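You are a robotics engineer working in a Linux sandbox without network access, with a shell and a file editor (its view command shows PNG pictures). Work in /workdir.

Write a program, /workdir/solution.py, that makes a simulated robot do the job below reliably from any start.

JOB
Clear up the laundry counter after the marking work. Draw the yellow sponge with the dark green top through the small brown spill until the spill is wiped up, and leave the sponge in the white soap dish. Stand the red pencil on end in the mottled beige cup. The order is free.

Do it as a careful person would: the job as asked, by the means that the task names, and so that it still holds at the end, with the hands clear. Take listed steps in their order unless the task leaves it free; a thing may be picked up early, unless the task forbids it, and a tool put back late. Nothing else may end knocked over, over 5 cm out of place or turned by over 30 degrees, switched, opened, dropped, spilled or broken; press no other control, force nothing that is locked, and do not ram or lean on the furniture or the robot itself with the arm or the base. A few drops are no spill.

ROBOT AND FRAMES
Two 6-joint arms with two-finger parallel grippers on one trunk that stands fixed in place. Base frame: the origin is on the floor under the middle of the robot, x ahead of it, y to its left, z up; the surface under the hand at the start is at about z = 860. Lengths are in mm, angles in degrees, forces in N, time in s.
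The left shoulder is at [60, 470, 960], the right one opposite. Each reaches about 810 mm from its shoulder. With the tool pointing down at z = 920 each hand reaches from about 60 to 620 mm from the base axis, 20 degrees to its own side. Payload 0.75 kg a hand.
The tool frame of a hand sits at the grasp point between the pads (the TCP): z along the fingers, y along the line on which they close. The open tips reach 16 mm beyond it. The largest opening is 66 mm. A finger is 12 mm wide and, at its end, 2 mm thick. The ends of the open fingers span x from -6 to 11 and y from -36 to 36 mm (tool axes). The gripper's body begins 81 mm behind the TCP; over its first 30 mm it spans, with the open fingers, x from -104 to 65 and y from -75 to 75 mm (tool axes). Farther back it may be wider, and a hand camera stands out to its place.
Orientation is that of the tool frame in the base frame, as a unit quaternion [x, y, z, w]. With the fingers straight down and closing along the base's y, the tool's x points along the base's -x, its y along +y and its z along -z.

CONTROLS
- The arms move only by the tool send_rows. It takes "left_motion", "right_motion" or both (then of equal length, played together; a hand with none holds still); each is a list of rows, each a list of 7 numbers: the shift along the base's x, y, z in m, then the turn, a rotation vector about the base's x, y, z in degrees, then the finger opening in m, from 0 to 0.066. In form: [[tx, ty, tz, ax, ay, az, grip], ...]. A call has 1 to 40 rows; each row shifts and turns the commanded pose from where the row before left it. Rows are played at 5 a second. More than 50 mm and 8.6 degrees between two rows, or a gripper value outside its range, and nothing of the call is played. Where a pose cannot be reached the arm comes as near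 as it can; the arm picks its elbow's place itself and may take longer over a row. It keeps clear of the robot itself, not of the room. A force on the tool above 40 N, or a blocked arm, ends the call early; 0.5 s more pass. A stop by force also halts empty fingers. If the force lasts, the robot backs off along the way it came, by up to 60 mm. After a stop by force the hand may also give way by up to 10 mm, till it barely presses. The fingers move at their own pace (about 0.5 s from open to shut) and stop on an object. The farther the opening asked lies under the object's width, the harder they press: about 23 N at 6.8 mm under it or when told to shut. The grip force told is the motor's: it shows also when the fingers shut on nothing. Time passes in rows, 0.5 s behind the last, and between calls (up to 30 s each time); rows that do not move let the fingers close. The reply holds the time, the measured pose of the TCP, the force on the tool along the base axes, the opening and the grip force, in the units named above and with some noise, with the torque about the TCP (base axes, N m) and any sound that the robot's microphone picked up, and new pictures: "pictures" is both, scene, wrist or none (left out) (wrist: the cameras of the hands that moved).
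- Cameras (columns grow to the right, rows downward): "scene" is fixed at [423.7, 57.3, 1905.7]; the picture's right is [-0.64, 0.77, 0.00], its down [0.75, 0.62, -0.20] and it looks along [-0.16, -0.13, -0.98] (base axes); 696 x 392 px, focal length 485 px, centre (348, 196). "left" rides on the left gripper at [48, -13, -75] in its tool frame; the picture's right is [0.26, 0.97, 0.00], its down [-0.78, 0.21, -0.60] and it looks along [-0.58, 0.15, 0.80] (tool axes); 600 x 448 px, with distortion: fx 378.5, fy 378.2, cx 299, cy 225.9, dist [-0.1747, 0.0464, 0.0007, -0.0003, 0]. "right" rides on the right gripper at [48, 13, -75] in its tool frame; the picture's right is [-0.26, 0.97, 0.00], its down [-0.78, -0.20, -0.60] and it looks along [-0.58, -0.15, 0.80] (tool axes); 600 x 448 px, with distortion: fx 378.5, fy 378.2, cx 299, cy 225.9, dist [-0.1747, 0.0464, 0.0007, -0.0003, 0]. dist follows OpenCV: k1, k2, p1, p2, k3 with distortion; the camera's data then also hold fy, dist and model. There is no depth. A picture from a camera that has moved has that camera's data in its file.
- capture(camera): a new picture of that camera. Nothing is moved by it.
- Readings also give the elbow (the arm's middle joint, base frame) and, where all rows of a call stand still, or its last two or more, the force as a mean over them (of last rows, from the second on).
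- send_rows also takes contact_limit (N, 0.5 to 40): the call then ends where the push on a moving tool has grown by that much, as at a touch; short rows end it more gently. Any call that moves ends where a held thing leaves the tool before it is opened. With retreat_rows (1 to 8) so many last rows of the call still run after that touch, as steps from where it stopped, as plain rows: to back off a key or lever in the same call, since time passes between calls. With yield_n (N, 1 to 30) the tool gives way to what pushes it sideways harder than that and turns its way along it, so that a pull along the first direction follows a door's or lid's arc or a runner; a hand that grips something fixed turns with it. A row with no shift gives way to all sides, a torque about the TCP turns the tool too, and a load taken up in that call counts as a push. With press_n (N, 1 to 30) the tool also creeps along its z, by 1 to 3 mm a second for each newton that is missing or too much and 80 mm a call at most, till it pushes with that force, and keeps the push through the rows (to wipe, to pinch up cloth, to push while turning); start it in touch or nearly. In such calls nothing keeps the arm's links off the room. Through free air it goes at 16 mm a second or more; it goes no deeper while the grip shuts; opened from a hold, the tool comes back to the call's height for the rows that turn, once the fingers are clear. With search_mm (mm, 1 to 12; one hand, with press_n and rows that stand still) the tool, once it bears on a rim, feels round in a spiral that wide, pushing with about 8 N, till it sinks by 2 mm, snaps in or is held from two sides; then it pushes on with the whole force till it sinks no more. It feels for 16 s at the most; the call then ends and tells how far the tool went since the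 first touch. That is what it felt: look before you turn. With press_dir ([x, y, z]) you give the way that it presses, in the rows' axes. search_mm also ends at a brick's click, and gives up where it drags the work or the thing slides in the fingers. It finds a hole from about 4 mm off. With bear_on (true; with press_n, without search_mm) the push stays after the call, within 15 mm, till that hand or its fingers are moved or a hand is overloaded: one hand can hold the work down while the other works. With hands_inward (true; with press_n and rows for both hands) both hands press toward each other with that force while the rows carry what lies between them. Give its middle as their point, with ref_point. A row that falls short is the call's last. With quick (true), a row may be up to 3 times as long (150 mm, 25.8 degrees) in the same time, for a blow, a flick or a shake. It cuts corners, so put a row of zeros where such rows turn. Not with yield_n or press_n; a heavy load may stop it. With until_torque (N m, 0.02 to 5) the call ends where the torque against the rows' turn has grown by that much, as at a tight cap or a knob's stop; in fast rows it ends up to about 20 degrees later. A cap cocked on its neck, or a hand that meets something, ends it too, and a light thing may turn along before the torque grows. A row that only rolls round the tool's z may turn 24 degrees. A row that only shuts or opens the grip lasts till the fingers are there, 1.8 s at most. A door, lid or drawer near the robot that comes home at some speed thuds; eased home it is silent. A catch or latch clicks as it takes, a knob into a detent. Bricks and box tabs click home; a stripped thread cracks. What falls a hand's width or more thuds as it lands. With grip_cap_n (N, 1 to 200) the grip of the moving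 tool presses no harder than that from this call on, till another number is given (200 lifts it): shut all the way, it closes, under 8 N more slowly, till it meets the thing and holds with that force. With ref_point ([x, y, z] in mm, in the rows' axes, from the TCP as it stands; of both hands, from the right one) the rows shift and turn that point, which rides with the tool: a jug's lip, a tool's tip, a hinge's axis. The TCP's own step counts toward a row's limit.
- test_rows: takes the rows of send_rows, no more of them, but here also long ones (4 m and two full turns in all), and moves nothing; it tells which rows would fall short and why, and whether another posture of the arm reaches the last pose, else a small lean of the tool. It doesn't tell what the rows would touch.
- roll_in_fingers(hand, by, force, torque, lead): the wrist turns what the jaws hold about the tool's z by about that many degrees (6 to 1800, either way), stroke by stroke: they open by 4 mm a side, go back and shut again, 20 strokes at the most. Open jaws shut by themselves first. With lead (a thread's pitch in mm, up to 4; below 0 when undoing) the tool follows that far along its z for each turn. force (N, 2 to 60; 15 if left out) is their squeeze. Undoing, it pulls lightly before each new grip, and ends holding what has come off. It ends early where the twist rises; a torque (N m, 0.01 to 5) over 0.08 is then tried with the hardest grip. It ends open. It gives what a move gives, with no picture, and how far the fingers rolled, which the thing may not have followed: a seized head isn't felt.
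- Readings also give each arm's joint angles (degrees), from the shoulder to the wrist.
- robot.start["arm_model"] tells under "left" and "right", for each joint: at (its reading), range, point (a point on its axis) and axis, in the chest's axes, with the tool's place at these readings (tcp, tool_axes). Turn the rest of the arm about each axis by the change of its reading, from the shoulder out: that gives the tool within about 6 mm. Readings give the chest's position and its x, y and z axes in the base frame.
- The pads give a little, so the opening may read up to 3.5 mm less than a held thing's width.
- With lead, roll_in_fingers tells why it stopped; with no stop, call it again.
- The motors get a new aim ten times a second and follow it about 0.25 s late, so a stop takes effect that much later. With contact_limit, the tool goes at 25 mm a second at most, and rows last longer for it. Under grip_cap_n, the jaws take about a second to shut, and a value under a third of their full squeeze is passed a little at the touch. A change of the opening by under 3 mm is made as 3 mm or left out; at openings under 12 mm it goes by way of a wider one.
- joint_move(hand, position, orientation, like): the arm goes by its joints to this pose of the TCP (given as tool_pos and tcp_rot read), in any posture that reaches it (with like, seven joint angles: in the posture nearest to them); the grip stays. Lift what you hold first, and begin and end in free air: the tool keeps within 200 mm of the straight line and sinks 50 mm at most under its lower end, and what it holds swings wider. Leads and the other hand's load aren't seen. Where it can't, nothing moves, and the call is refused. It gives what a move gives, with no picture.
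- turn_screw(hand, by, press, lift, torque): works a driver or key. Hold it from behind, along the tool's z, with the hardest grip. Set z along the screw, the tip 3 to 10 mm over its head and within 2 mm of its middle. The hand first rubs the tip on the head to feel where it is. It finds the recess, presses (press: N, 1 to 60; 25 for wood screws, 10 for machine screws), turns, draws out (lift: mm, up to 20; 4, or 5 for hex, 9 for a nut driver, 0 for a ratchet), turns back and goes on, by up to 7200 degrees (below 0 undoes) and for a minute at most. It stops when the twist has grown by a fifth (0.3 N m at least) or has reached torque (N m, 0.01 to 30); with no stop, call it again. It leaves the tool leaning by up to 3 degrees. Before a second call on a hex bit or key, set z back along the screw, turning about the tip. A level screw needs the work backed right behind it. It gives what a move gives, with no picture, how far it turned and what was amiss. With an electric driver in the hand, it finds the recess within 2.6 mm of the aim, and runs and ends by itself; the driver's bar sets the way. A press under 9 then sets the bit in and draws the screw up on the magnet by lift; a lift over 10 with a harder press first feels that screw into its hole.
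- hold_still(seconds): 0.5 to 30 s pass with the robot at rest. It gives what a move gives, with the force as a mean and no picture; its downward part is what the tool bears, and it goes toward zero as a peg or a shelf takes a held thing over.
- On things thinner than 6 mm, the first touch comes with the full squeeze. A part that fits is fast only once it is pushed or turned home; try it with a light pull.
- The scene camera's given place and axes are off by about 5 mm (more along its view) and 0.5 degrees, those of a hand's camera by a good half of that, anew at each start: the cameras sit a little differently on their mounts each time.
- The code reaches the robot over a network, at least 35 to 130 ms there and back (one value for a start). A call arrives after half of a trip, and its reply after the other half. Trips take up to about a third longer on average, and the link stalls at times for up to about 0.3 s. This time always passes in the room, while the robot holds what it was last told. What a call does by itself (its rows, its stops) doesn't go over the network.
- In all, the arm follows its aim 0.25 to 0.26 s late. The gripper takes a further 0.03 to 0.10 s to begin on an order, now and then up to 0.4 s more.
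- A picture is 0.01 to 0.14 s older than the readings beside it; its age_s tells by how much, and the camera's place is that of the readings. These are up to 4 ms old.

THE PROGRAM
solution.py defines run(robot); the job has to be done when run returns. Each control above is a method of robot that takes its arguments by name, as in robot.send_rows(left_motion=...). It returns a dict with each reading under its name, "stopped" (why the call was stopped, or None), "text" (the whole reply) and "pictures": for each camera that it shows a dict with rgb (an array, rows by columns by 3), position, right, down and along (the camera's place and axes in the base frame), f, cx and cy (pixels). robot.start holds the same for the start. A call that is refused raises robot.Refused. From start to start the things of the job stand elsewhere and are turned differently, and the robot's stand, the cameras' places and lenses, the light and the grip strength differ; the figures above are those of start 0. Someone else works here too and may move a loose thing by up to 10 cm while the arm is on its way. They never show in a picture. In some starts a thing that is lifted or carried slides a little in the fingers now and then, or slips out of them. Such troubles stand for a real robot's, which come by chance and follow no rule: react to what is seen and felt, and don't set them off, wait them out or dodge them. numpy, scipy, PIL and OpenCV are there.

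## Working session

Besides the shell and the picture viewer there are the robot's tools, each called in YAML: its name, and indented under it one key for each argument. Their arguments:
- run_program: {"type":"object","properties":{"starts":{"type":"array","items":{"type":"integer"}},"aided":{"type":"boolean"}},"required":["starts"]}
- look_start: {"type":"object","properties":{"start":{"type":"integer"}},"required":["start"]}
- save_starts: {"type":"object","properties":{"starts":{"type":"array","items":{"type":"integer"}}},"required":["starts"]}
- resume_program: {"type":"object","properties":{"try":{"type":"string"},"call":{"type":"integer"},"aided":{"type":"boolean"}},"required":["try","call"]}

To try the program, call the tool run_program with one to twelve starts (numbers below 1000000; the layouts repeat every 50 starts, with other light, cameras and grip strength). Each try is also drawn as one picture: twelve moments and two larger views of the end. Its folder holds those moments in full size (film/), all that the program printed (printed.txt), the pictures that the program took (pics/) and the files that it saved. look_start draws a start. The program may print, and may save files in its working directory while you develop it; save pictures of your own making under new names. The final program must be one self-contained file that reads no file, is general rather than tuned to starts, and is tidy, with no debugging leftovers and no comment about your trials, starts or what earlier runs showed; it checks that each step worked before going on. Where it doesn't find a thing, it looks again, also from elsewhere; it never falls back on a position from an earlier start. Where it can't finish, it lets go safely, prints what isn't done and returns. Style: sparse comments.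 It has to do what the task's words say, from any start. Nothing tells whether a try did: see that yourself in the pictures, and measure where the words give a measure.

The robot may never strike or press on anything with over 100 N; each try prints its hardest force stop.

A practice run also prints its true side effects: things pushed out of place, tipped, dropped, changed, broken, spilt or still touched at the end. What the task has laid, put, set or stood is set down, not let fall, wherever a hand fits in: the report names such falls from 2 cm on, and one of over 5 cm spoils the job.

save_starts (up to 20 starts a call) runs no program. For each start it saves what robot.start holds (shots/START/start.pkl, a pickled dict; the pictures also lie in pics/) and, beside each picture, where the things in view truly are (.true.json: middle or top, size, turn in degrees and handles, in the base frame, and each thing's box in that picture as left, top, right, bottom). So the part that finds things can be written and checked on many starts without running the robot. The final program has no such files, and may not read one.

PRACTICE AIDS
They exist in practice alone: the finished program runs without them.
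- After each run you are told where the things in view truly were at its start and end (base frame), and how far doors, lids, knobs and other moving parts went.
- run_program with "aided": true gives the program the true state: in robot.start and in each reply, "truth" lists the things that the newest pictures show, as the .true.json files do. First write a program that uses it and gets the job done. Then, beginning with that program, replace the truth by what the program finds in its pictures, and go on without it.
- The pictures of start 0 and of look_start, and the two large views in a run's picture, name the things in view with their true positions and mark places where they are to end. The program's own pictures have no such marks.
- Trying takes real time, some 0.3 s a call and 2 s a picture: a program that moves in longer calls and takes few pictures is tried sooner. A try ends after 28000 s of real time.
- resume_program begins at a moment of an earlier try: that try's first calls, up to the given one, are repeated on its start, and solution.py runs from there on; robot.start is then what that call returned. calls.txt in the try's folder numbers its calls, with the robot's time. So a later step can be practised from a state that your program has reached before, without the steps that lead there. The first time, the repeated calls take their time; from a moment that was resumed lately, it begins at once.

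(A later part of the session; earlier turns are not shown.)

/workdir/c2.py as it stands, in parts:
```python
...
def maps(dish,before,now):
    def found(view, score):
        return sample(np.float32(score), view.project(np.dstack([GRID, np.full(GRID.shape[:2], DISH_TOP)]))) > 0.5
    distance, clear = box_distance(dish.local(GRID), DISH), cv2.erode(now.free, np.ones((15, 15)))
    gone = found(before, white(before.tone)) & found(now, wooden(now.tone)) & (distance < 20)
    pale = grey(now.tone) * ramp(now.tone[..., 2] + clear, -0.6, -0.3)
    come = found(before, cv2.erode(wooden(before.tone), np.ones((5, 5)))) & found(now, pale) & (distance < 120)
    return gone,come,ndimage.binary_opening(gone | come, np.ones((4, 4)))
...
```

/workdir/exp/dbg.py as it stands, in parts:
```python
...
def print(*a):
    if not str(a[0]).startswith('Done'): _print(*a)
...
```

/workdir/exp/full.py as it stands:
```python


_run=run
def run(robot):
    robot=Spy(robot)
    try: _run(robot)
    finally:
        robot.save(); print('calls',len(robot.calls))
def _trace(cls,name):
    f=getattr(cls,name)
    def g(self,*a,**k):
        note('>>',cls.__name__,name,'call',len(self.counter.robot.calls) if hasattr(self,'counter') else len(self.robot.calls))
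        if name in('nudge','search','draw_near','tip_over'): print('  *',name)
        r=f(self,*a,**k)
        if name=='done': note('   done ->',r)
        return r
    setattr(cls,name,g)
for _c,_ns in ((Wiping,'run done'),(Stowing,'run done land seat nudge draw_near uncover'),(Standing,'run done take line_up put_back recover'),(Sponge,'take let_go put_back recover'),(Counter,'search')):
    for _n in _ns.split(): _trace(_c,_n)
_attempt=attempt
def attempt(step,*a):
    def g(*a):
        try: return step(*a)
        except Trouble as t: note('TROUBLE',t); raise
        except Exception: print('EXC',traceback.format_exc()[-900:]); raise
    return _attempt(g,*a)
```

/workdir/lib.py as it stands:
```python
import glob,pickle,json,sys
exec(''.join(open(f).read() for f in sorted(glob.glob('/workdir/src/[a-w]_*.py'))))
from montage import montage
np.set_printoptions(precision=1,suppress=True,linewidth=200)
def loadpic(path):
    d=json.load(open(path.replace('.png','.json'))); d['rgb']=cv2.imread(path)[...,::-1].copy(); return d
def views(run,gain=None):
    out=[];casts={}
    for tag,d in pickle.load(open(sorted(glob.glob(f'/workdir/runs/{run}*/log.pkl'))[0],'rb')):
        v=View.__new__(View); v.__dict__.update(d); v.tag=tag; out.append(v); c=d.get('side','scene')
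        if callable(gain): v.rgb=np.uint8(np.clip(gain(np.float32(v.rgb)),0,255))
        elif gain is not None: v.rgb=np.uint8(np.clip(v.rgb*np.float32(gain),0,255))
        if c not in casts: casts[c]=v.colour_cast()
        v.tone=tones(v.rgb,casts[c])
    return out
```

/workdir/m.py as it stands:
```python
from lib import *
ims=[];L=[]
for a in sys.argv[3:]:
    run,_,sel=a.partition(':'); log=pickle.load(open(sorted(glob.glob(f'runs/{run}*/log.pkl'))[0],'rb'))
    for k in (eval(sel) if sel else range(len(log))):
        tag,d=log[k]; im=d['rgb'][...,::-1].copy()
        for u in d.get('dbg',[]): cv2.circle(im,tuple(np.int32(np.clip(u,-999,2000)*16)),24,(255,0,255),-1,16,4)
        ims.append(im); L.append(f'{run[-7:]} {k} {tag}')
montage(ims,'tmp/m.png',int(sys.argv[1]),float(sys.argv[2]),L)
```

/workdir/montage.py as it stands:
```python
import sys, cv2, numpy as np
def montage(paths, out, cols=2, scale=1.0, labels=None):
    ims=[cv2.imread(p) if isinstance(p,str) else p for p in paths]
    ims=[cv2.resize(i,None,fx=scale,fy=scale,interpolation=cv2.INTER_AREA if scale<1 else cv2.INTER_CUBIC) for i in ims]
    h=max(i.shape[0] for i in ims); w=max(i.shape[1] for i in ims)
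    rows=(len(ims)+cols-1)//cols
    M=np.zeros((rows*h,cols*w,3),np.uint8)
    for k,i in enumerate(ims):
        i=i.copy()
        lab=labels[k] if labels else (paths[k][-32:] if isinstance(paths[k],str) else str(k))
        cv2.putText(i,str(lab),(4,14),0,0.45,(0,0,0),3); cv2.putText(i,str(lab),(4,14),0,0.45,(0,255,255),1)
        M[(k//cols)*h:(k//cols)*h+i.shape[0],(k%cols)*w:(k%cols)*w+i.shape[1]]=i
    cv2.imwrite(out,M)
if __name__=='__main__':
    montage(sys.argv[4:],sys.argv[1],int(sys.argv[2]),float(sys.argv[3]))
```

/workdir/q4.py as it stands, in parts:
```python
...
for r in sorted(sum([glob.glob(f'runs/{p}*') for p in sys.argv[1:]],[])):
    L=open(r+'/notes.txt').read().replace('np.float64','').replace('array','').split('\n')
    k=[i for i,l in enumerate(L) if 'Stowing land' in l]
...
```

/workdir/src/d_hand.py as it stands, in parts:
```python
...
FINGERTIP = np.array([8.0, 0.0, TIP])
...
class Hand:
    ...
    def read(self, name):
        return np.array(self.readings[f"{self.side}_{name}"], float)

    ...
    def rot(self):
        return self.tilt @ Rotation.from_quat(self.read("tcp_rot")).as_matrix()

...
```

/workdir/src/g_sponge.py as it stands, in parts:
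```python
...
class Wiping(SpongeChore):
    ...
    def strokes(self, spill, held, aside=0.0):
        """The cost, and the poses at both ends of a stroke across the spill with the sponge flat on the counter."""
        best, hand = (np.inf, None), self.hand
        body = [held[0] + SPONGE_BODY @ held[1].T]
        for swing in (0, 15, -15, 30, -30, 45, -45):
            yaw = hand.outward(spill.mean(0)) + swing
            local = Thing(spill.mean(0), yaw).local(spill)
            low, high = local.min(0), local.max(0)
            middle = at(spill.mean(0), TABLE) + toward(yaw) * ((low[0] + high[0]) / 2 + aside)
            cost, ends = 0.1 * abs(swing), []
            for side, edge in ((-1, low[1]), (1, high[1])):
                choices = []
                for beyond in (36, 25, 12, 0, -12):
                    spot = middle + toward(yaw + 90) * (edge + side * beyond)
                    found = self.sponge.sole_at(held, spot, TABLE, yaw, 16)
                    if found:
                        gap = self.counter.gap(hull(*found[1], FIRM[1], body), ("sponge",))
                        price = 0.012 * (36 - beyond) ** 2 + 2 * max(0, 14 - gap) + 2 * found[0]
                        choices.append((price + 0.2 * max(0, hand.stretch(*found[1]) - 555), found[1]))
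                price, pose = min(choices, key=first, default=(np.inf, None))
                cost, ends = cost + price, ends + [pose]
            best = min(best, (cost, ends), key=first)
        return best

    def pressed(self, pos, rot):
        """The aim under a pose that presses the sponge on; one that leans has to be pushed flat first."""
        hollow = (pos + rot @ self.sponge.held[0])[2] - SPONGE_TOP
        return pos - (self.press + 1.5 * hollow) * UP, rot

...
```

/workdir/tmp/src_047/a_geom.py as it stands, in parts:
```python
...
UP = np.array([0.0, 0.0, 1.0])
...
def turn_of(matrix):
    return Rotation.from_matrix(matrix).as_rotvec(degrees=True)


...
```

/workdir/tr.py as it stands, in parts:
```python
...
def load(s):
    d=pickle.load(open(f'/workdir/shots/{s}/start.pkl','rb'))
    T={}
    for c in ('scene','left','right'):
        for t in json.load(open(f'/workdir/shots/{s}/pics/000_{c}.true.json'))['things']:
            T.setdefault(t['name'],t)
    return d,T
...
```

View /workdir/tmp/m.png

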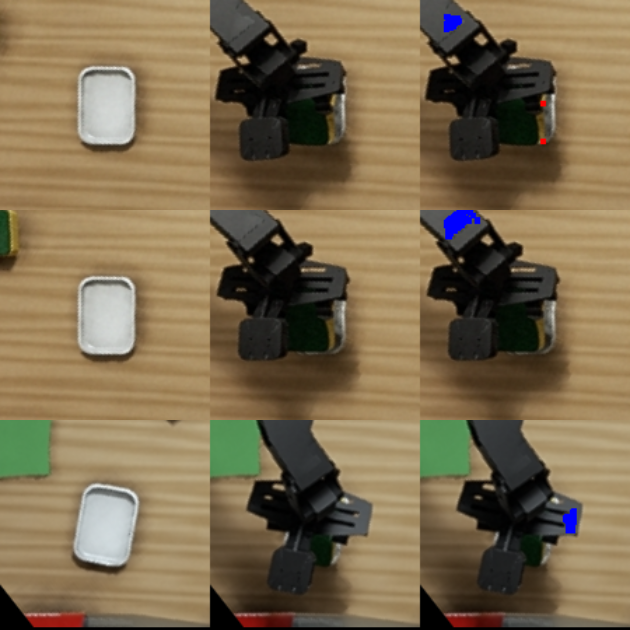

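```bash
cd /workdir && sed -i 's/ramp(now.tone\[..., 2\] + clear, -0.6, -0.3)/ramp(now.tone[..., 2] + 1.2 * clear, -0.4, -0.1)/' c2.py src/e_fit.py && python c2.py && python - <<'E'
def sub(f,a,b,n=1):
    s=open(f).read(); assert s.count(a)==n,(f,a,s.count(a)); open(f,'w').write(s.replace(a,b))
f='src/g_sponge.py'
sub(f,'''            best = min(best, (cost, ends), key=first)
        return best

    def pressed''','''            best = min(best, (cost, ends), key=first)
        if best[1] is None and aside > -25:
            cost, ends = self.strokes(spill, held, aside - 10)
            return cost + 60, ends
        return best

    def pressed''')
E
grep -n "1.2 \* clear" src/e_fit.py; ./build.sh exp/dbg.py exp/full.py; cp -r src tmp/src_049
```

```text
042_start52 25 area 80 gone 80 come 0 
042_start74 24 area 11092 gone 2192 come 8900 
043_start74 13 area 64 gone 64 come 0 
044_start124 24 area 64 gone 64 come 0 
044_start59 22 area 80 gone 80 come 0 
046_start50 22 area 64 gone 64 come 0 
046_start70 22 area 184 gone 184 come 0 
047_start80 31 area 128 gone 128 come 0 
047_start82 45 area 128 gone 128 come 0 ALARM
047_start83 22 area 244 gone 0 come 244 
047_start86 22 area 64 gone 64 come 0 
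195:    pale = grey(now.tone) * ramp(now.tone[..., 2] + 1.2 * clear, -0.4, -0.1)
1981 solution.py
```

run_program:
  starts: [89,100,102,103,105,106,108,109,110,111,137,182]

```text
start 89: the program ran to its end; ended at 194 s after 107 calls; force stops 0; side effects: none; picture: runs/049_start89/film.png
truly, at the start (base frame, mm): sponge middle [479.0, -171.0, 876.0]; soap dish middle [631.0, -268.0, 868.0], turned 177.0 degrees; eye pencil middle [430.0, 148.0, 864.0], turned -24.0 degrees; brush cup middle [482.0, 276.0, 905.0], turned -138.0 degrees; ultrasonic cleaner start button middle [571.0, 320.0, 909.0], slid to -0.0 (shut 0.0, open 4.0)
truly, at the end (base frame, mm): sponge middle [630.0, -268.0, 880.0]; soap dish middle [631.0, -268.0, 868.0], turned 177.0 degrees; eye pencil middle [489.0, 259.0, 930.0], turned 25.0 degrees; brush cup middle [482.0, 276.0, 905.0], turned -137.0 degrees; green wiping cloth middle [462.0, -422.0, 863.0], its own corners [[363.0, -318.0, 863.0], [357.0, -516.0, 863.0], [556.0, -522.0, 864.0], [562.0, -325.0, 865.0]], 100% lying open; mixing cup middle [470.0, 600.0, 903.0], turned -90.0 degrees; ultrasonic cleaner start button middle [571.0, 320.0, 909.0], slid to -0.0 (shut 0.0, open 4.0); towel warmer door middle [627.0, -661.0, 1059.0], turned to 0.0 degrees (shut 0.0, open 110.0)
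truly, parts that move: ultrasonic cleaner start button slides from 0 (shut) to 4 (open) mm: -0 at the start, -0 to -0 on the way, -0 at the end; ultrasonic cleaner lid turns from 0 (shut) to 105 (open) degrees: -0 at the start, -0 to -0 on the way, -0 at the end; hand vacuum power button slides from 0 (shut) to 2 (open) mm: -0 at the start, -0 to -0 on the way, -0 at the end; cleaning cupboard right door turns from 0 (shut) to 100 (open) degrees: 0 at the start, 0 to 0 on the way, 0 at the end; battery charger spring contact slides from 0 (shut) to 4 (open) mm: -0 at the start, -0 to -0 on the way, -0 at the end; towel warmer door turns from 0 (shut) to 110 (open) degrees: 0 at the start, 0 to 0 on the way, 0 at the end
calls 107

start 100: the program ran to its end; ended at 969 s after 534 calls; force stops 0; side effects: bath sponge tipped; bath sponge was laid on the spill, not wiped over it; picture: runs/049_start100/film.png
truly, at the start (base frame, mm): sponge middle [322.0, -251.0, 876.0]; soap dish middle [605.0, -240.0, 868.0], turned 112.0 degrees; eye pencil middle [315.0, 38.0, 864.0], turned 175.0 degrees; brush cup middle [364.0, 184.0, 905.0], turned 58.0 degrees; mixing cup middle [420.0, 500.0, 903.0], turned -90.0 degrees; ultrasonic cleaner lid middle [608.0, 260.0, 984.0], turned to -0.0 degrees (shut 0.0, open 105.0); sensor soap dispenser middle [566.0, 660.0, 947.0], turned -90.0 degrees; ultrasonic cleaner start button middle [521.0, 220.0, 909.0], slid to -0.0 (shut 0.0, open 4.0); sensor soap dispenser switch middle [600.0, 619.0, 875.0], turned to -11.0 degrees (shut -11.0, open 11.0); ultrasonic cleaner middle [592.0, 260.0, 920.0], turned -90.0 degrees; glass cleaner spray bottle middle [759.0, 502.0, 1005.0], turned -70.0 degrees
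truly, at the end (base frame, mm): sponge middle [331.0, -269.0, 893.0]; soap dish middle [605.0, -240.0, 868.0], turned 112.0 degrees; eye pencil middle [386.0, 124.0, 923.0], turned -156.0 degrees; brush cup middle [383.0, 130.0, 905.0], turned 57.0 degrees; green wiping cloth middle [412.0, -522.0, 863.0], its own corners [[313.0, -418.0, 863.0], [307.0, -616.0, 863.0], [506.0, -622.0, 864.0], [512.0, -425.0, 865.0]], 100% lying open; ultrasonic cleaner start button middle [521.0, 220.0, 909.0], slid to -0.0 (shut 0.0, open 4.0)
truly, parts that move: ultrasonic cleaner lid turns from 0 (shut) to 105 (open) degrees: -0 at the start, -0 to -0 on the way, -0 at the end; ultrasonic cleaner start button slides from 0 (shut) to 4 (open) mm: -0 at the start, -0 to -0 on the way, -0 at the end; sensor soap dispenser switch turns from -11 (shut) to 11 (open) degrees: -11 at the start, -11 to -11 on the way, -11 at the end; battery charger spring contact slides from 0 (shut) to 4 (open) mm: -0 at the start, -0 to -0 on the way, -0 at the end; hand vacuum power button slides from 0 (shut) to 2 (open) mm: -0 at the start, -0 to -0 on the way, -0 at the end; laundry chest top drawer slides from 0 (shut) to 420 (open) mm: 0 at the start, 0 to 0 on the way, 0 at the end
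Trouble: the sponge left the fingers.
  * search
Trouble: the sponge is nowhere to be seen.
  * search
Trouble: the sponge is nowhere to be seen.
  * search
Trouble: the sponge is nowhere to be seen.
  * search
Trouble: the sponge is nowhere to be seen.
  * search
Trouble: the sponge is nowhere to be seen.
  * search
Trouble: the sponge is nowhere to be seen.
  * search
Trouble: the sponge is nowhere to be seen.
  * search
Trouble: the sponge is nowhere to be seen.
  * search
Trouble: the sponge is nowhere to be seen.
  * search
Trouble: the sponge is nowhere to be seen.
  * search
Trouble: the sponge is nowhere to be seen.
Trouble: the cup is not where it was.
Not done: wiping up the spill.
Not done: leaving the sponge in the soap dish.
calls 534

start 102: the program ran to its end; ended at 221 s after 113 calls; force stops 0; side effects: none; picture: runs/049_start102/film.png
truly, at the start (base frame, mm): sponge middle [364.0, -131.0, 876.0]; soap dish middle [601.0, -198.0, 868.0], turned -21.0 degrees; eye pencil middle [314.0, 135.0, 864.0], turned -14.0 degrees; brush cup middle [404.0, 377.0, 905.0], turned 159.0 degrees; ultrasonic cleaner start button middle [521.0, 370.0, 909.0], slid to -0.0 (shut 0.0, open 4.0); ultrasonic cleaner lid middle [608.0, 410.0, 984.0], turned to -0.0 degrees (shut 0.0, open 105.0); green wiping cloth middle [412.0, -372.0, 863.0], its own corners [[313.0, -268.0, 863.0], [307.0, -466.0, 863.0], [506.0, -472.0, 864.0], [512.0, -275.0, 865.0]], 100% lying open; ultrasonic cleaner middle [592.0, 410.0, 920.0], turned -90.0 degrees; battery charger middle [650.0, 150.0, 875.0], turned -90.0 degrees
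truly, at the end (base frame, mm): sponge middle [600.0, -196.0, 880.0]; soap dish middle [601.0, -198.0, 868.0], turned -21.0 degrees; eye pencil middle [411.0, 371.0, 923.0], turned -166.0 degrees; brush cup middle [404.0, 377.0, 905.0], turned 159.0 degrees; mixing cup middle [420.0, 650.0, 903.0], turned -90.0 degrees; green wiping cloth middle [412.0, -372.0, 863.0], its own corners [[313.0, -268.0, 863.0], [307.0, -466.0, 863.0], [506.0, -472.0, 864.0], [512.0, -275.0, 865.0]], 100% lying open; ultrasonic cleaner start button middle [521.0, 370.0, 909.0], slid to -0.0 (shut 0.0, open 4.0); towel warmer door middle [577.0, -611.0, 1059.0], turned to 0.0 degrees (shut 0.0, open 110.0); ultrasonic cleaner lid middle [608.0, 410.0, 984.0], turned to -0.0 degrees (shut 0.0, open 105.0); ultrasonic cleaner middle [592.0, 410.0, 920.0], turned -90.0 degrees
truly, parts that move: ultrasonic cleaner start button slides from 0 (shut) to 4 (open) mm: -0 at the start, -0 to -0 on the way, -0 at the end; ultrasonic cleaner lid turns from 0 (shut) to 105 (open) degrees: -0 at the start, -0 to -0 on the way, -0 at the end; towel warmer door turns from 0 (shut) to 110 (open) degrees: 0 at the start, 0 to 0 on the way, 0 at the end; hand vacuum power button slides from 0 (shut) to 2 (open) mm: -0 at the start, -0 to -0 on the way, -0 at the end; battery charger spring contact slides from 0 (shut) to 4 (open) mm: -0 at the start, -0 to -0 on the way, -0 at the end; cleaning cupboard right door turns from 0 (shut) to 100 (open) degrees: 0 at the start, 0 to 0 on the way, 0 at the end; glass cleaner spray trigger turns from 0 (shut) to 24 (open) degrees: -0 at the start, -0 to -0 on the way, -0 at the end; sensor soap dispenser switch turns from -11 (shut) to 11 (open) degrees: -11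 at the start, -11 to -11 on the way, -11 at the end
calls 113

start 103: the program ran to its end; ended at 206 s after 104 calls; force stops 0; side effects: none; picture: runs/049_start103/film.png
truly, at the start (base frame, mm): sponge middle [391.0, -100.0, 876.0]; soap dish middle [529.0, -221.0, 868.0], turned -105.0 degrees; eye pencil middle [490.0, 125.0, 864.0], turned -97.0 degrees; brush cup middle [394.0, 211.0, 905.0], turned 16.0 degrees; ultrasonic cleaner start button middle [521.0, 320.0, 909.0], slid to -0.0 (shut 0.0, open 4.0); ultrasonic cleaner lid middle [608.0, 360.0, 984.0], turned to -0.0 degrees (shut 0.0, open 105.0); ultrasonic cleaner middle [592.0, 360.0, 920.0], turned -90.0 degrees; green wiping cloth middle [412.0, -422.0, 863.0], its own corners [[313.0, -318.0, 863.0], [307.0, -516.0, 863.0], [506.0, -522.0, 864.0], [512.0, -325.0, 865.0]], 100% lying open; battery charger middle [650.0, 100.0, 875.0], turned -90.0 degrees
truly, at the end (base frame, mm): sponge middle [527.0, -222.0, 880.0]; soap dish middle [529.0, -221.0, 868.0], turned -105.0 degrees; eye pencil middle [400.0, 195.0, 930.0], turned 30.0 degrees; brush cup middle [394.0, 211.0, 905.0], turned 16.0 degrees; mixing cup middle [420.0, 600.0, 903.0], turned -90.0 degrees; green wiping cloth middle [412.0, -422.0, 863.0], its own corners [[313.0, -318.0, 863.0], [307.0, -516.0, 863.0], [506.0, -522.0, 864.0], [512.0, -325.0, 865.0]], 100% lying open; ultrasonic cleaner start button middle [521.0, 320.0, 909.0], slid to -0.0 (shut 0.0, open 4.0); towel warmer door middle [577.0, -661.0, 1059.0], turned to 0.0 degrees (shut 0.0, open 110.0); ultrasonic cleaner lid middle [608.0, 360.0, 984.0], turned to -0.0 degrees (shut 0.0, open 105.0)
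truly, parts that move: ultrasonic cleaner start button slides from 0 (shut) to 4 (open) mm: -0 at the start, -0 to -0 on the way, -0 at the end; ultrasonic cleaner lid turns from 0 (shut) to 105 (open) degrees: -0 at the start, -0 to -0 on the way, -0 at the end; towel warmer door turns from 0 (shut) to 110 (open) degrees: 0 at the start, 0 to 0 on the way, 0 at the end; hand vacuum power button slides from 0 (shut) to 2 (open) mm: -0 at the start, -0 to -0 on the way, -0 at the end; cleaning cupboard right door turns from 0 (shut) to 100 (open) degrees: 0 at the start, 0 to 0 on the way, 0 at the end; battery charger spring contact slides from 0 (shut) to 4 (open) mm: -0 at the start, -0 to -0 on the way, -0 at the end
calls 104

start 105: the program ran to its end; ended at 206 s after 112 calls; force stops 0; side effects: none; picture: runs/049_start105/film.png
truly, at the start (base frame, mm): sponge middle [410.0, -4.0, 876.0]; soap dish middle [548.0, -257.0, 868.0], turned 157.0 degrees; eye pencil middle [381.0, 158.0, 864.0], turned -113.0 degrees; brush cup middle [565.0, 187.0, 905.0], turned 49.0 degrees; ultrasonic cleaner start button middle [571.0, 320.0, 909.0], slid to -0.0 (shut 0.0, open 4.0); ultrasonic cleaner lid middle [658.0, 360.0, 984.0], turned to -0.0 degrees (shut 0.0, open 105.0)
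truly, at the end (base frame, mm): sponge middle [549.0, -257.0, 880.0]; soap dish middle [548.0, -257.0, 868.0], turned 157.0 degrees; eye pencil middle [551.0, 202.0, 931.0], turned -93.0 degrees; brush cup middle [565.0, 187.0, 905.0], turned 50.0 degrees; mixing cup middle [470.0, 600.0, 903.0], turned -90.0 degrees; green wiping cloth middle [462.0, -422.0, 863.0], its own corners [[363.0, -318.0, 863.0], [357.0, -516.0, 863.0], [556.0, -522.0, 864.0], [562.0, -325.0, 865.0]], 100% lying open; ultrasonic cleaner start button middle [571.0, 320.0, 909.0], slid to -0.0 (shut 0.0, open 4.0)
truly, parts that move: ultrasonic cleaner start button slides from 0 (shut) to 4 (open) mm: -0 at the start, -0 to -0 on the way, -0 at the end; ultrasonic cleaner lid turns from 0 (shut) to 105 (open) degrees: -0 at the start, -0 to -0 on the way, -0 at the end; towel warmer door turns from 0 (shut) to 110 (open) degrees: 0 at the start, 0 to 0 on the way, 0 at the end; battery charger spring contact slides from 0 (shut) to 4 (open) mm: -0 at the start, -0 to -0 on the way, -0 at the end; hand vacuum power button slides from 0 (shut) to 2 (open) mm: -0 at the start, -0 to -0 on the way, -0 at the end
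calls 112

start 106: the program ran to its end; ended at 261 s after 131 calls; force stops 0; side effects: none; picture: runs/049_start106/film.png
truly, at the start (base frame, mm): sponge middle [374.0, -108.0, 876.0]; soap dish middle [545.0, -167.0, 868.0], turned 132.0 degrees; eye pencil middle [554.0, 151.0, 864.0], turned 170.0 degrees; brush cup middle [410.0, 325.0, 905.0], turned -165.0 degrees; green wiping cloth middle [412.0, -372.0, 863.0], its own corners [[313.0, -268.0, 863.0], [307.0, -466.0, 863.0], [506.0, -472.0, 864.0], [512.0, -275.0, 865.0]], 100% lying open; ultrasonic cleaner start button middle [521.0, 370.0, 909.0], slid to -0.0 (shut 0.0, open 4.0)
truly, at the end (base frame, mm): sponge middle [542.0, -168.0, 880.0]; soap dish middle [545.0, -167.0, 868.0], turned 132.0 degrees; eye pencil middle [380.0, 309.0, 931.0], turned -165.0 degrees; brush cup middle [387.0, 328.0, 905.0], turned -169.0 degrees; green wiping cloth middle [412.0, -372.0, 863.0], its own corners [[313.0, -268.0, 863.0], [307.0, -466.0, 863.0], [506.0, -472.0, 864.0], [512.0, -275.0, 865.0]], 100% lying open; ultrasonic cleaner start button middle [521.0, 370.0, 909.0], slid to -0.0 (shut 0.0, open 4.0); towel warmer door middle [577.0, -611.0, 1059.0], turned to 0.0 degrees (shut 0.0, open 110.0); ultrasonic cleaner lid middle [608.0, 410.0, 984.0], turned to -0.0 degrees (shut 0.0, open 105.0); ultrasonic cleaner middle [592.0, 410.0, 920.0], turned -90.0 degrees
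truly, parts that move: ultrasonic cleaner start button slides from 0 (shut) to 4 (open) mm: -0 at the start, -0 to -0 on the way, -0 at the end; ultrasonic cleaner lid turns from 0 (shut) to 105 (open) degrees: -0 at the start, -0 to -0 on the way, -0 at the end; towel warmer door turns from 0 (shut) to 110 (open) degrees: 0 at the start, 0 to 0 on the way, 0 at the end; hand vacuum power button slides from 0 (shut) to 2 (open) mm: -0 at the start, -0 to -0 on the way, -0 at the end; cleaning cupboard right door turns from 0 (shut) to 100 (open) degrees: 0 at the start, 0 to 0 on the way, 0 at the end; battery charger spring contact slides from 0 (shut) to 4 (open) mm: -0 at the start, -0 to -0 on the way, -0 at the end
Trouble: the dish is not where it was.
calls 131

start 108: the program ran to its end; ended at 229 s after 117 calls; force stops 0; side effects: none; picture: runs/049_start108/film.png
truly, at the start (base frame, mm): sponge middle [511.0, -101.0, 876.0]; soap dish middle [602.0, -253.0, 868.0], turned 15.0 degrees; eye pencil middle [434.0, 99.0, 864.0], turned 88.0 degrees; brush cup middle [380.0, 189.0, 905.0], turned 35.0 degrees; green wiping cloth middle [412.0, -422.0, 863.0], its own corners [[313.0, -318.0, 863.0], [307.0, -516.0, 863.0], [506.0, -522.0, 864.0], [512.0, -325.0, 865.0]], 100% lying open; ultrasonic cleaner start button middle [521.0, 320.0, 909.0], slid to -0.0 (shut 0.0, open 4.0)
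truly, at the end (base frame, mm): sponge middle [628.0, -298.0, 880.0]; soap dish middle [628.0, -298.0, 868.0], turned 16.0 degrees; eye pencil middle [379.0, 182.0, 923.0], turned -149.0 degrees; brush cup middle [380.0, 189.0, 905.0], turned 35.0 degrees; mixing cup middle [420.0, 600.0, 903.0], turned -90.0 degrees; green wiping cloth middle [412.0, -422.0, 863.0], its own corners [[313.0, -318.0, 863.0], [307.0, -516.0, 863.0], [506.0, -522.0, 864.0], [512.0, -325.0, 865.0]], 100% lying open; ultrasonic cleaner start button middle [521.0, 320.0, 909.0], slid to -0.0 (shut 0.0, open 4.0); towel warmer door middle [577.0, -661.0, 1059.0], turned to 0.0 degrees (shut 0.0, open 110.0); ultrasonic cleaner lid middle [608.0, 360.0, 984.0], turned to -0.0 degrees (shut 0.0, open 105.0)
truly, parts that move: ultrasonic cleaner start button slides from 0 (shut) to 4 (open) mm: -0 at the start, -0 to -0 on the way, -0 at the end; ultrasonic cleaner lid turns from 0 (shut) to 105 (open) degrees: -0 at the start, -0 to -0 on the way, -0 at the end; towel warmer door turns from 0 (shut) to 110 (open) degrees: 0 at the start, 0 to 0 on the way, 0 at the end; hand vacuum power button slides from 0 (shut) to 2 (open) mm: -0 at the start, -0 to -0 on the way, -0 at the end; battery charger spring contact slides from 0 (shut) to 4 (open) mm: -0 at the start, -0 to -0 on the way, -0 at the end
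Trouble: the dish is not where it was.
calls 117

start 109: the program ran to its end; ended at 218 s after 110 calls; force stops 0; side effects: none; picture: runs/049_start109/film.png
truly, at the start (base frame, mm): sponge middle [384.0, -139.0, 876.0]; soap dish middle [604.0, -171.0, 868.0], turned 60.0 degrees; eye pencil middle [325.0, 64.0, 864.0], turned -4.0 degrees; brush cup middle [334.0, 213.0, 905.0], turned 112.0 degrees; green wiping cloth middle [412.0, -372.0, 863.0], its own corners [[313.0, -268.0, 863.0], [307.0, -466.0, 863.0], [506.0, -472.0, 864.0], [512.0, -275.0, 865.0]], 100% lying open
truly, at the end (base frame, mm): sponge middle [614.0, -88.0, 880.0]; soap dish middle [611.0, -88.0, 868.0], turned 60.0 degrees; eye pencil middle [332.0, 196.0, 930.0], turned 12.0 degrees; brush cup middle [334.0, 213.0, 905.0], turned 113.0 degrees; green wiping cloth middle [412.0, -372.0, 863.0], its own corners [[313.0, -268.0, 863.0], [307.0, -466.0, 863.0], [506.0, -472.0, 864.0], [512.0, -275.0, 865.0]], 100% lying open; towel warmer door middle [577.0, -611.0, 1059.0], turned to 0.0 degrees (shut 0.0, open 110.0)
truly, parts that move: ultrasonic cleaner lid turns from 0 (shut) to 105 (open) degrees: -0 at the start, -0 to -0 on the way, -0 at the end; ultrasonic cleaner start button slides from 0 (shut) to 4 (open) mm: -0 at the start, -0 to -0 on the way, -0 at the end; towel warmer door turns from 0 (shut) to 110 (open) degrees: 0 at the start, 0 to 0 on the way, 0 at the end; battery charger spring contact slides from 0 (shut) to 4 (open) mm: -0 at the start, -0 to -0 on the way, -0 at the end; hand vacuum power button slides from 0 (shut) to 2 (open) mm: -0 at the start, -0 to -0 on the way, -0 at the end; cleaning cupboard right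 door turns from 0 (shut) to 100 (open) degrees: 0 at the start, 0 to 0 on the way, 0 at the end
Trouble: the dish is not where it was.
calls 110

start 110: the program ran to its end; ended at 210 s after 115 calls; force stops 0; side effects: none; picture: runs/049_start110/film.png
truly, at the start (base frame, mm): sponge middle [449.0, -217.0, 876.0]; soap dish middle [574.0, -246.0, 868.0], turned -76.0 degrees; eye pencil middle [377.0, 57.0, 864.0], turned -163.0 degrees; brush cup middle [428.0, 185.0, 905.0], turned 113.0 degrees; ultrasonic cleaner start button middle [521.0, 320.0, 909.0], slid to -0.0 (shut 0.0, open 4.0); green wiping cloth middle [412.0, -422.0, 863.0], its own corners [[313.0, -318.0, 863.0], [307.0, -516.0, 863.0], [506.0, -522.0, 864.0], [512.0, -325.0, 865.0]], 100% lying open
truly, at the end (base frame, mm): sponge middle [575.0, -245.0, 880.0]; soap dish middle [574.0, -246.0, 868.0], turned -76.0 degrees; eye pencil middle [430.0, 178.0, 923.0], turned -129.0 degrees; brush cup middle [428.0, 185.0, 905.0], turned 113.0 degrees; mixing cup middle [420.0, 600.0, 903.0], turned -90.0 degrees; green wiping cloth middle [412.0, -422.0, 863.0], its own corners [[313.0, -318.0, 863.0], [307.0, -516.0, 863.0], [506.0, -522.0, 864.0], [512.0, -325.0, 865.0]], 100% lying open; ultrasonic cleaner start button middle [521.0, 320.0, 909.0], slid to -0.0 (shut 0.0, open 4.0); towel warmer door middle [577.0, -661.0, 1059.0], turned to 0.0 degrees (shut 0.0, open 110.0); ultrasonic cleaner lid middle [608.0, 360.0, 984.0], turned to -0.0 degrees (shut 0.0, open 105.0)
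truly, parts that move: ultrasonic cleaner start button slides from 0 (shut) to 4 (open) mm: -0 at the start, -0 to -0 on the way, -0 at the end; ultrasonic cleaner lid turns from 0 (shut) to 105 (open) degrees: -0 at the start, -0 to -0 on the way, -0 at the end; towel warmer door turns from 0 (shut) to 110 (open) degrees: 0 at the start, 0 to 0 on the way, 0 at the end; hand vacuum power button slides from 0 (shut) to 2 (open) mm: -0 at the start, -0 to -0 on the way, -0 at the end; mending chest top drawer slides from 0 (shut) to 420 (open) mm: 0 at the start, 0 to 0 on the way, 0 at the end; battery charger spring contact slides from 0 (shut) to 4 (open) mm: -0 at the start, -0 to -0 on the way, -0 at the end; cleaning cupboard right door turns from 0 (shut) to 100 (open) degrees: 0 at the start, 0 to 0 on the way, 0 at the end
  * nudge
calls 115

start 111: the program ran to its end; ended at 204 s after 105 calls; force stops 0; side effects: none; picture: runs/049_start111/film.png
truly, at the start (base frame, mm): sponge middle [523.0, -86.0, 876.0]; soap dish middle [589.0, -214.0, 868.0], turned -24.0 degrees; eye pencil middle [433.0, 217.0, 864.0], turned 172.0 degrees; brush cup middle [499.0, 197.0, 905.0], turned 5.0 degrees; ultrasonic cleaner start button middle [571.0, 320.0, 909.0], slid to -0.0 (shut 0.0, open 4.0)
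truly, at the end (base frame, mm): sponge middle [589.0, -214.0, 880.0]; soap dish middle [589.0, -214.0, 868.0], turned -24.0 degrees; eye pencil middle [507.0, 200.0, 933.0], turned 25.0 degrees; brush cup middle [499.0, 197.0, 905.0], turned 5.0 degrees; green wiping cloth middle [462.0, -422.0, 863.0], its own corners [[363.0, -318.0, 863.0], [357.0, -516.0, 863.0], [556.0, -522.0, 864.0], [562.0, -325.0, 865.0]], 100% lying open
truly, parts that move: ultrasonic cleaner start button slides from 0 (shut) to 4 (open) mm: -0 at the start, -0 to -0 on the way, -0 at the end; ultrasonic cleaner lid turns from 0 (shut) to 105 (open) degrees: -0 at the start, -0 to -0 on the way, -0 at the end; towel warmer door turns from 0 (shut) to 110 (open) degrees: 0 at the start, 0 to 0 on the way, 0 at the end; battery charger spring contact slides from 0 (shut) to 4 (open) mm: -0 at the start, -0 to -0 on the way, -0 at the end; hand vacuum power button slides from 0 (shut) to 2 (open) mm: -0 at the start, -0 to -0 on the way, -0 at the end
calls 105

start 137: the program ran to its end; ended at 204 s after 107 calls; force stops 0; side effects: none; picture: runs/049_start137/film.png
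truly, at the start (base frame, mm): sponge middle [480.0, -183.0, 876.0]; soap dish middle [628.0, -129.0, 868.0], turned 70.0 degrees; eye pencil middle [384.0, 163.0, 864.0], turned 4.0 degrees; brush cup middle [498.0, 250.0, 905.0], turned -180.0 degrees; ultrasonic cleaner start button middle [571.0, 370.0, 909.0], slid to -0.0 (shut 0.0, open 4.0); green wiping cloth middle [462.0, -372.0, 863.0], its own corners [[363.0, -268.0, 863.0], [357.0, -466.0, 863.0], [556.0, -472.0, 864.0], [562.0, -275.0, 865.0]], 100% lying open
truly, at the end (base frame, mm): sponge middle [628.0, -126.0, 880.0]; soap dish middle [628.0, -129.0, 868.0], turned 70.0 degrees; eye pencil middle [512.0, 237.0, 931.0], turned 43.0 degrees; brush cup middle [498.0, 250.0, 905.0], turned -180.0 degrees; green wiping cloth middle [462.0, -372.0, 863.0], its own corners [[363.0, -268.0, 863.0], [357.0, -466.0, 863.0], [556.0, -472.0, 864.0], [562.0, -275.0, 865.0]], 100% lying open; mixing cup middle [470.0, 650.0, 903.0], turned -90.0 degrees; ultrasonic cleaner start button middle [571.0, 370.0, 909.0], slid to -0.0 (shut 0.0, open 4.0); towel warmer door middle [627.0, -611.0, 1059.0], turned to 0.0 degrees (shut 0.0, open 110.0)
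truly, parts that move: ultrasonic cleaner start button slides from 0 (shut) to 4 (open) mm: -0 at the start, -0 to -0 on the way, -0 at the end; ultrasonic cleaner lid turns from 0 (shut) to 105 (open) degrees: -0 at the start, -0 to -0 on the way, -0 at the end; towel warmer door turns from 0 (shut) to 110 (open) degrees: 0 at the start, 0 to 0 on the way, 0 at the end; hand vacuum power button slides from 0 (shut) to 2 (open) mm: -0 at the start, -0 to -0 on the way, -0 at the end; mending chest top drawer slides from 0 (shut) to 420 (open) mm: 0 at the start, 0 to 0 on the way, 0 at the end; cleaning cupboard right door turns from 0 (shut) to 100 (open) degrees: 0 at the start, 0 to 0 on the way, 0 at the end; battery charger spring contact slides from 0 (shut) to 4 (open) mm: -0 at the start, -0 to -0 on the way, -0 at the end
calls 107

start 182: the program ran to its end; ended at 271 s after 135 calls; force stops 0; side effects: none; picture: runs/049_start182/film.png
truly, at the start (base frame, mm): sponge middle [398.0, -135.0, 876.0]; soap dish middle [553.0, -90.0, 868.0], turned 179.0 degrees; eye pencil middle [393.0, 96.0, 864.0], turned 148.0 degrees; brush cup middle [474.0, 281.0, 905.0], turned 78.0 degrees; green wiping cloth middle [462.0, -372.0, 863.0], its own corners [[363.0, -268.0, 863.0], [357.0, -466.0, 863.0], [556.0, -472.0, 864.0], [562.0, -275.0, 865.0]], 100% lying open
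truly, at the end (base frame, mm): sponge middle [553.0, -90.0, 880.0]; soap dish middle [553.0, -90.0, 868.0], turned 179.0 degrees; eye pencil middle [477.0, 274.0, 923.0], turned -151.0 degrees; brush cup middle [474.0, 281.0, 905.0], turned 78.0 degrees; green wiping cloth middle [462.0, -372.0, 863.0], its own corners [[363.0, -268.0, 863.0], [357.0, -466.0, 863.0], [556.0, -472.0, 864.0], [562.0, -275.0, 865.0]], 100% lying open; mixing cup middle [470.0, 650.0, 903.0], turned -90.0 degrees; towel warmer door middle [627.0, -611.0, 1059.0], turned to 0.0 degrees (shut 0.0, open 110.0)
truly, parts that move: ultrasonic cleaner start button slides from 0 (shut) to 4 (open) mm: -0 at the start, -0 to -0 on the way, -0 at the end; ultrasonic cleaner lid turns from 0 (shut) to 105 (open) degrees: -0 at the start, -0 to -0 on the way, -0 at the end; towel warmer door turns from 0 (shut) to 110 (open) degrees: 0 at the start, 0 to 0 on the way, 0 at the end; hand vacuum power button slides from 0 (shut) to 2 (open) mm: -0 at the start, -0 to -0 on the way, -0 at the end; cleaning cupboard right door turns from 0 (shut) to 100 (open) degrees: 0 at the start, 0 to 0 on the way, 0 at the end; battery charger spring contact slides from 0 (shut) to 4 (open) mm: -0 at the start, -0 to -0 on the way, -0 at the end
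calls 135
```

```bash
cd /workdir; sed -n 8,28p runs/049_start100/notes.txt | sed 's/np.float64//g; s/array//g' | cut -c1-150; python - <<'E'
import re
L=open('/workdir/runs/049_start100/notes.txt').read().split('\n')
i=next(k for k,l in enumerate(L) if 'left the fingers' in l)
idx=[int(l.split()[0]) for l in L[:i+6] if re.match(r'\d+ call',l)]
print(idx[-6:]); open('/workdir/tmp/idx','w').write(str(idx[-6:]))
E
python m.py 3 0.6 "049_start100:$(cat tmp/idx)"
```

```text
7 call 12 scene
>> Wiping done call 12
   done -> False
>> Wiping run call 12
>> Sponge take call 12
8 call 14 sight/glance/vantage right [ 256.5 -283.1  973.8] [18. 12.] 66.1 0.1
     fit_sponge {'yaw': (22.99), 'score': (1.0), 'centre': ([ 330.8, -260.6,  881.3]), 'tilt': ([-3.2,  1.3,  0.1])}
9 call 16 g/take/sight right [ 337.9 -265.3  928. ] [23. 23.] 66.1 0.0
     close_sponge shift [-1.8 -0.5 -1.1] [-0.2  0.  -0.3] 1.0
10 call 24 take/measure/look right [ 334.  -269.9  919.5] [23. 24.] 44.1 0.0
TROUBLE the sponge left the fingers
>> Sponge recover call 24
11 call 29 scene
>> Wiping done call 29
   done -> False
>> Wiping run call 29
>> Counter search call 29
12 call 30 scene
13 call 32 find/g/search right [ 262.3 -341.  1060.8] [-0.  4.] 66.1 0.1
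14 call 34 find/g/search right [ 263.2 -199.6 1056.8] [-0.  4.] 66.1 0.0
15 call 36 find/g/search right [ 265.3  -48.4 1055.9] [0. 4.] 66.1 0.1
[6, 7, 8, 9, 10, 11]
```

View /workdir/tmp/m.png

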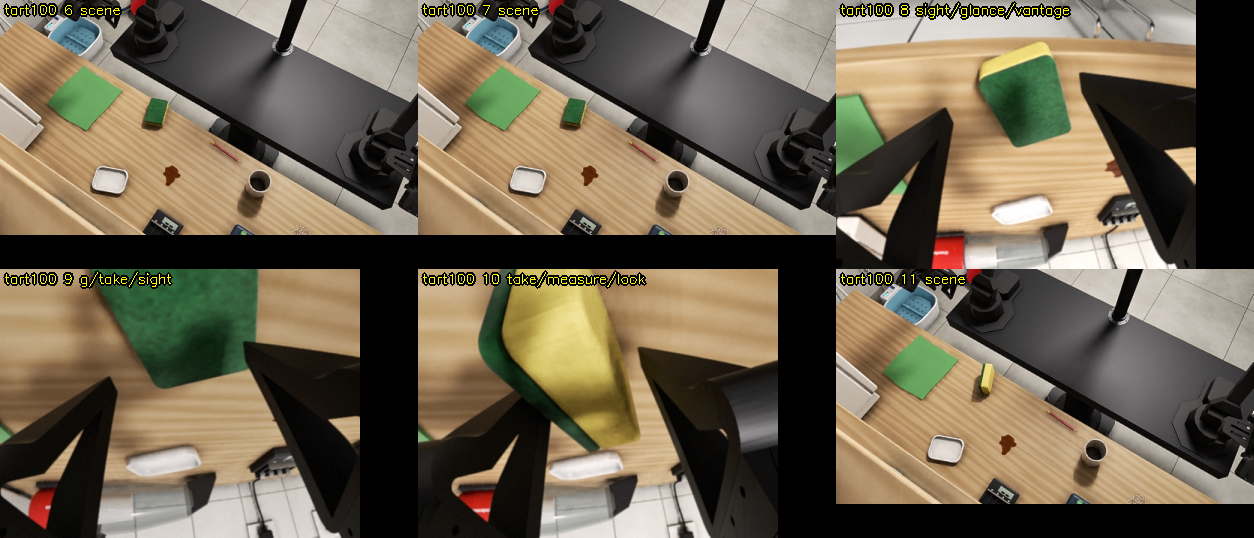

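```bash
cd /workdir && cat > c3.py <<'E'
from lib import *
def show(run,a,b,vi):
    st,calls=pickle.load(open(f'runs/{run}/calls.pkl','rb')); V=views(run+'/../'+run); v=V[vi]
    o=calls[b-1][2]; lift=v.tool[0][2]-o['right_tool_pos'][2]; T=v.tool[1]@Rotation.from_quat(o['right_tcp_rot']).as_matrix().T
    print(run,'lift %.1f'%lift,'tilt',turn_of(T))
    for i in range(a-1,b):
        n,k,o=calls[i]; R=np.array(k['right_motion']); rot=T@Rotation.from_quat(o['right_tcp_rot']).as_matrix(); p=np.array(o['right_tool_pos'])+lift*UP
        tips=[p+rot@(FINGERTIP+[0,s*o['right_gripper_width']/2,0]) for s in(1,-1)]
        print(' ',i+1,len(R),'tipL',tips[0],'tipR',tips[1],'roll %.1f'%np.degrees(np.arcsin(rot[2,1])),o['right_ft_force'],o['right_gripper_width'],o['right_gripper_force'],(o['stopped'] or '')[:30])
show('049_start100',16,24,10); show('047_start80',18,27,11); show('046_start50',17,27,int(sys.argv[1]))
E
grep -m1 "take/measure" runs/046_start50/notes.txt; python c3.py $(grep -m1 "take/measure" runs/046_start50/notes.txt | cut -d' ' -f1); python m.py 3 0.5 "047_start80:[10,11,12]"; grep -c "left the fingers" runs/0[34]*/notes.txt | grep -v ":0"
```

```text
10 call 24 take/measure/look right [ 332.5 -267.1  919.6] [22. 23.] 43.3 5.0
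049_start100 lift 8.7 tilt [ 3.4 -1.2 -0.1]
  16 1 tipL [ 324.  -235.1  911.5] tipR [ 349.8 -295.9  910.9] roll 0.6 [-0.2, 2.0, 7.0] 66.1 0.0 
  17 4 tipL [ 315.3 -222.2  904.5] tipR [ 339.9 -279.9  925.3] roll -18.4 [-6.3, -13.1, -1.3] 66.1 0.0 
  18 1 tipL [ 315.6 -217.8  905.6] tipR [ 339.8 -275.8  926.2] roll -18.2 [-5.0, -12.1, -2.6] 66.1 0.1 
  19 3 tipL [ 315.  -216.7  884.8] tipR [ 339.2 -274.7  905.2] roll -18.0 [0.9, 2.4, 7.4] 66.1 0.1 
  20 1 tipL [ 314.4 -216.9  882.6] tipR [ 338.8 -274.9  903. ] roll -18.0 [1.1, 3.5, 7.7] 66.1 0.0 
  21 12 tipL [ 322.7 -236.8  876. ] tipR [ 348.  -297.8  875.8] roll 0.2 [1.2, 2.2, 7.9] 66.1 0.1 
  22 3 tipL [ 325.7 -247.9  873.9] tipR [ 342.7 -288.5  873.8] roll 0.2 [-4.9, -2.7, 2.5] 44.1 0.0 
  23 1 tipL [ 324.6 -249.7  901.2] tipR [ 341.6 -290.4  901. ] roll 0.3 [-1.2, -0.5, -11.1] 44.1 0.1 
  24 1 tipL [ 324.7 -249.8  901.7] tipR [ 341.7 -290.5  901.5] roll 0.2 [0.2, 0.1, -9.9] 44.1 0.0 
047_start80 lift -7.0 tilt [-3.9 -3.7  0. ]
  18 1 tipL [331.7 -77.4 912.9] tipR [ 390.8 -106.7  913.1] roll -0.2 [9.2, 11.3, -2.8] 66.0 0.0 
  19 4 tipL [352.4 -89.3 924.8] tipR [ 408.7 -117.5  904.9] roll 17.5 [-12.8, -8.1, 1.6] 66.0 0.1 
  20 1 tipL [354.8 -88.1 926.5] tipR [ 410.9 -116.1  905.6] roll 18.5 [-14.2, -7.3, 1.0] 66.0 0.1 
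  21 3 tipL [355.2 -88.5 906.3] tipR [ 411.6 -116.   886.1] roll 17.8 [3.5, 0.4, 5.7] 66.0 0.1 
  22 1 tipL [354.5 -87.  903.6] tipR [ 410.6 -115.3  883.1] roll 18.1 [3.3, 0.6, 5.5] 66.0 0.1 
  23 12 tipL [333.4 -78.1 878.6] tipR [ 392.8 -107.   878.7] roll -0.1 [2.8, 0.1, 7.4] 66.0 0.1 
  24 1 tipL [332.9 -78.2 875.9] tipR [ 391.9 -107.7  876.1] roll -0.1 [3.2, -0.9, 8.1] 66.0 0.1 
  25 3 tipL [342.9 -84.1 874.9] tipR [ 381.7 -103.5  875.1] roll -0.2 [-1.3, -0.2, 1.8] 43.4 6.2 stopped in row 1 (right hand):
  26 1 tipL [343.8 -84.8 902.8] tipR [ 381.8 -103.8  903.2] roll -0.5 [-1.5, -0.2, -8.9] 42.5 0.1 
  27 1 tipL [343.8 -84.6 903.4] tipR [ 381.6 -103.3  903.8] roll -0.5 [-0.6, -0.2, -8.5] 42.2 0.0 
046_start50 lift 19.2 tilt [  2.6  -3.6 -19.8]
  17 4 tipL [ 322.  -218.8  917.5] tipR [ 324.4 -281.3  938.3] roll -18.4 [-6.3, -11.5, -2.5] 65.9 0.0 
  18 1 tipL [ 321.8 -214.9  919. ] tipR [ 324.5 -277.1  940.7] roll -19.2 [-5.7, -12.3, -2.0] 65.9 0.1 
  19 3 tipL [ 322.2 -214.1  898.9] tipR [ 324.4 -276.5  920. ] roll -18.7 [0.3, 1.9, 7.3] 65.9 0.0 
  20 1 tipL [ 322.8 -216.1  896.9] tipR [ 324.6 -278.6  917.7] roll -18.5 [0.6, 3.7, 5.7] 65.9 0.1 
  21 12 tipL [ 332.1 -233.7  889.7] tipR [ 335.2 -299.5  890.4] roll -0.6 [0.0, 3.2, 6.8] 65.9 0.0 
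  22 3 tipL [ 333.  -246.1  888.7] tipR [ 335.  -289.7  889.2] roll -0.7 [1.8, 1.1, 1.7] 43.7 5.7 stopped in row 2 (right hand):
  23 1 tipL [ 331.6 -245.8  915. ] tipR [ 333.4 -289.1  915.6] roll -0.7 [0.4, -0.8, -11.1] 43.3 5.1 
  24 1 tipL [ 331.1 -245.7  915.6] tipR [ 332.9 -288.9  916. ] roll -0.6 [1.2, 0.1, -11.4] 43.3 5.0 
  25 10 tipL [ 512.8 -114.3  910.9] tipR [ 529.2 -154.4  910.4] roll 0.7 [-18.8, -11.8, -1.6] 43.3 4.9 
  26 1 tipL [ 515.4 -112.4  906.5] tipR [ 531.7 -152.5  906.8] roll -0.4 [4.4, 2.4, 6.3] 43.3 4.8 
  27 1 tipL [ 514.  -111.7  901.7] tipR [ 530.4 -151.8  901.7] roll 0.0 [-3.8, -0.6, 2.9] 43.3 4.4 
runs/039_start30/notes.txt:2
runs/039_start4/notes.txt:1
runs/041_start1/notes.txt:1
runs/047_start80/notes.txt:1
runs/049_start100/notes.txt:1
```

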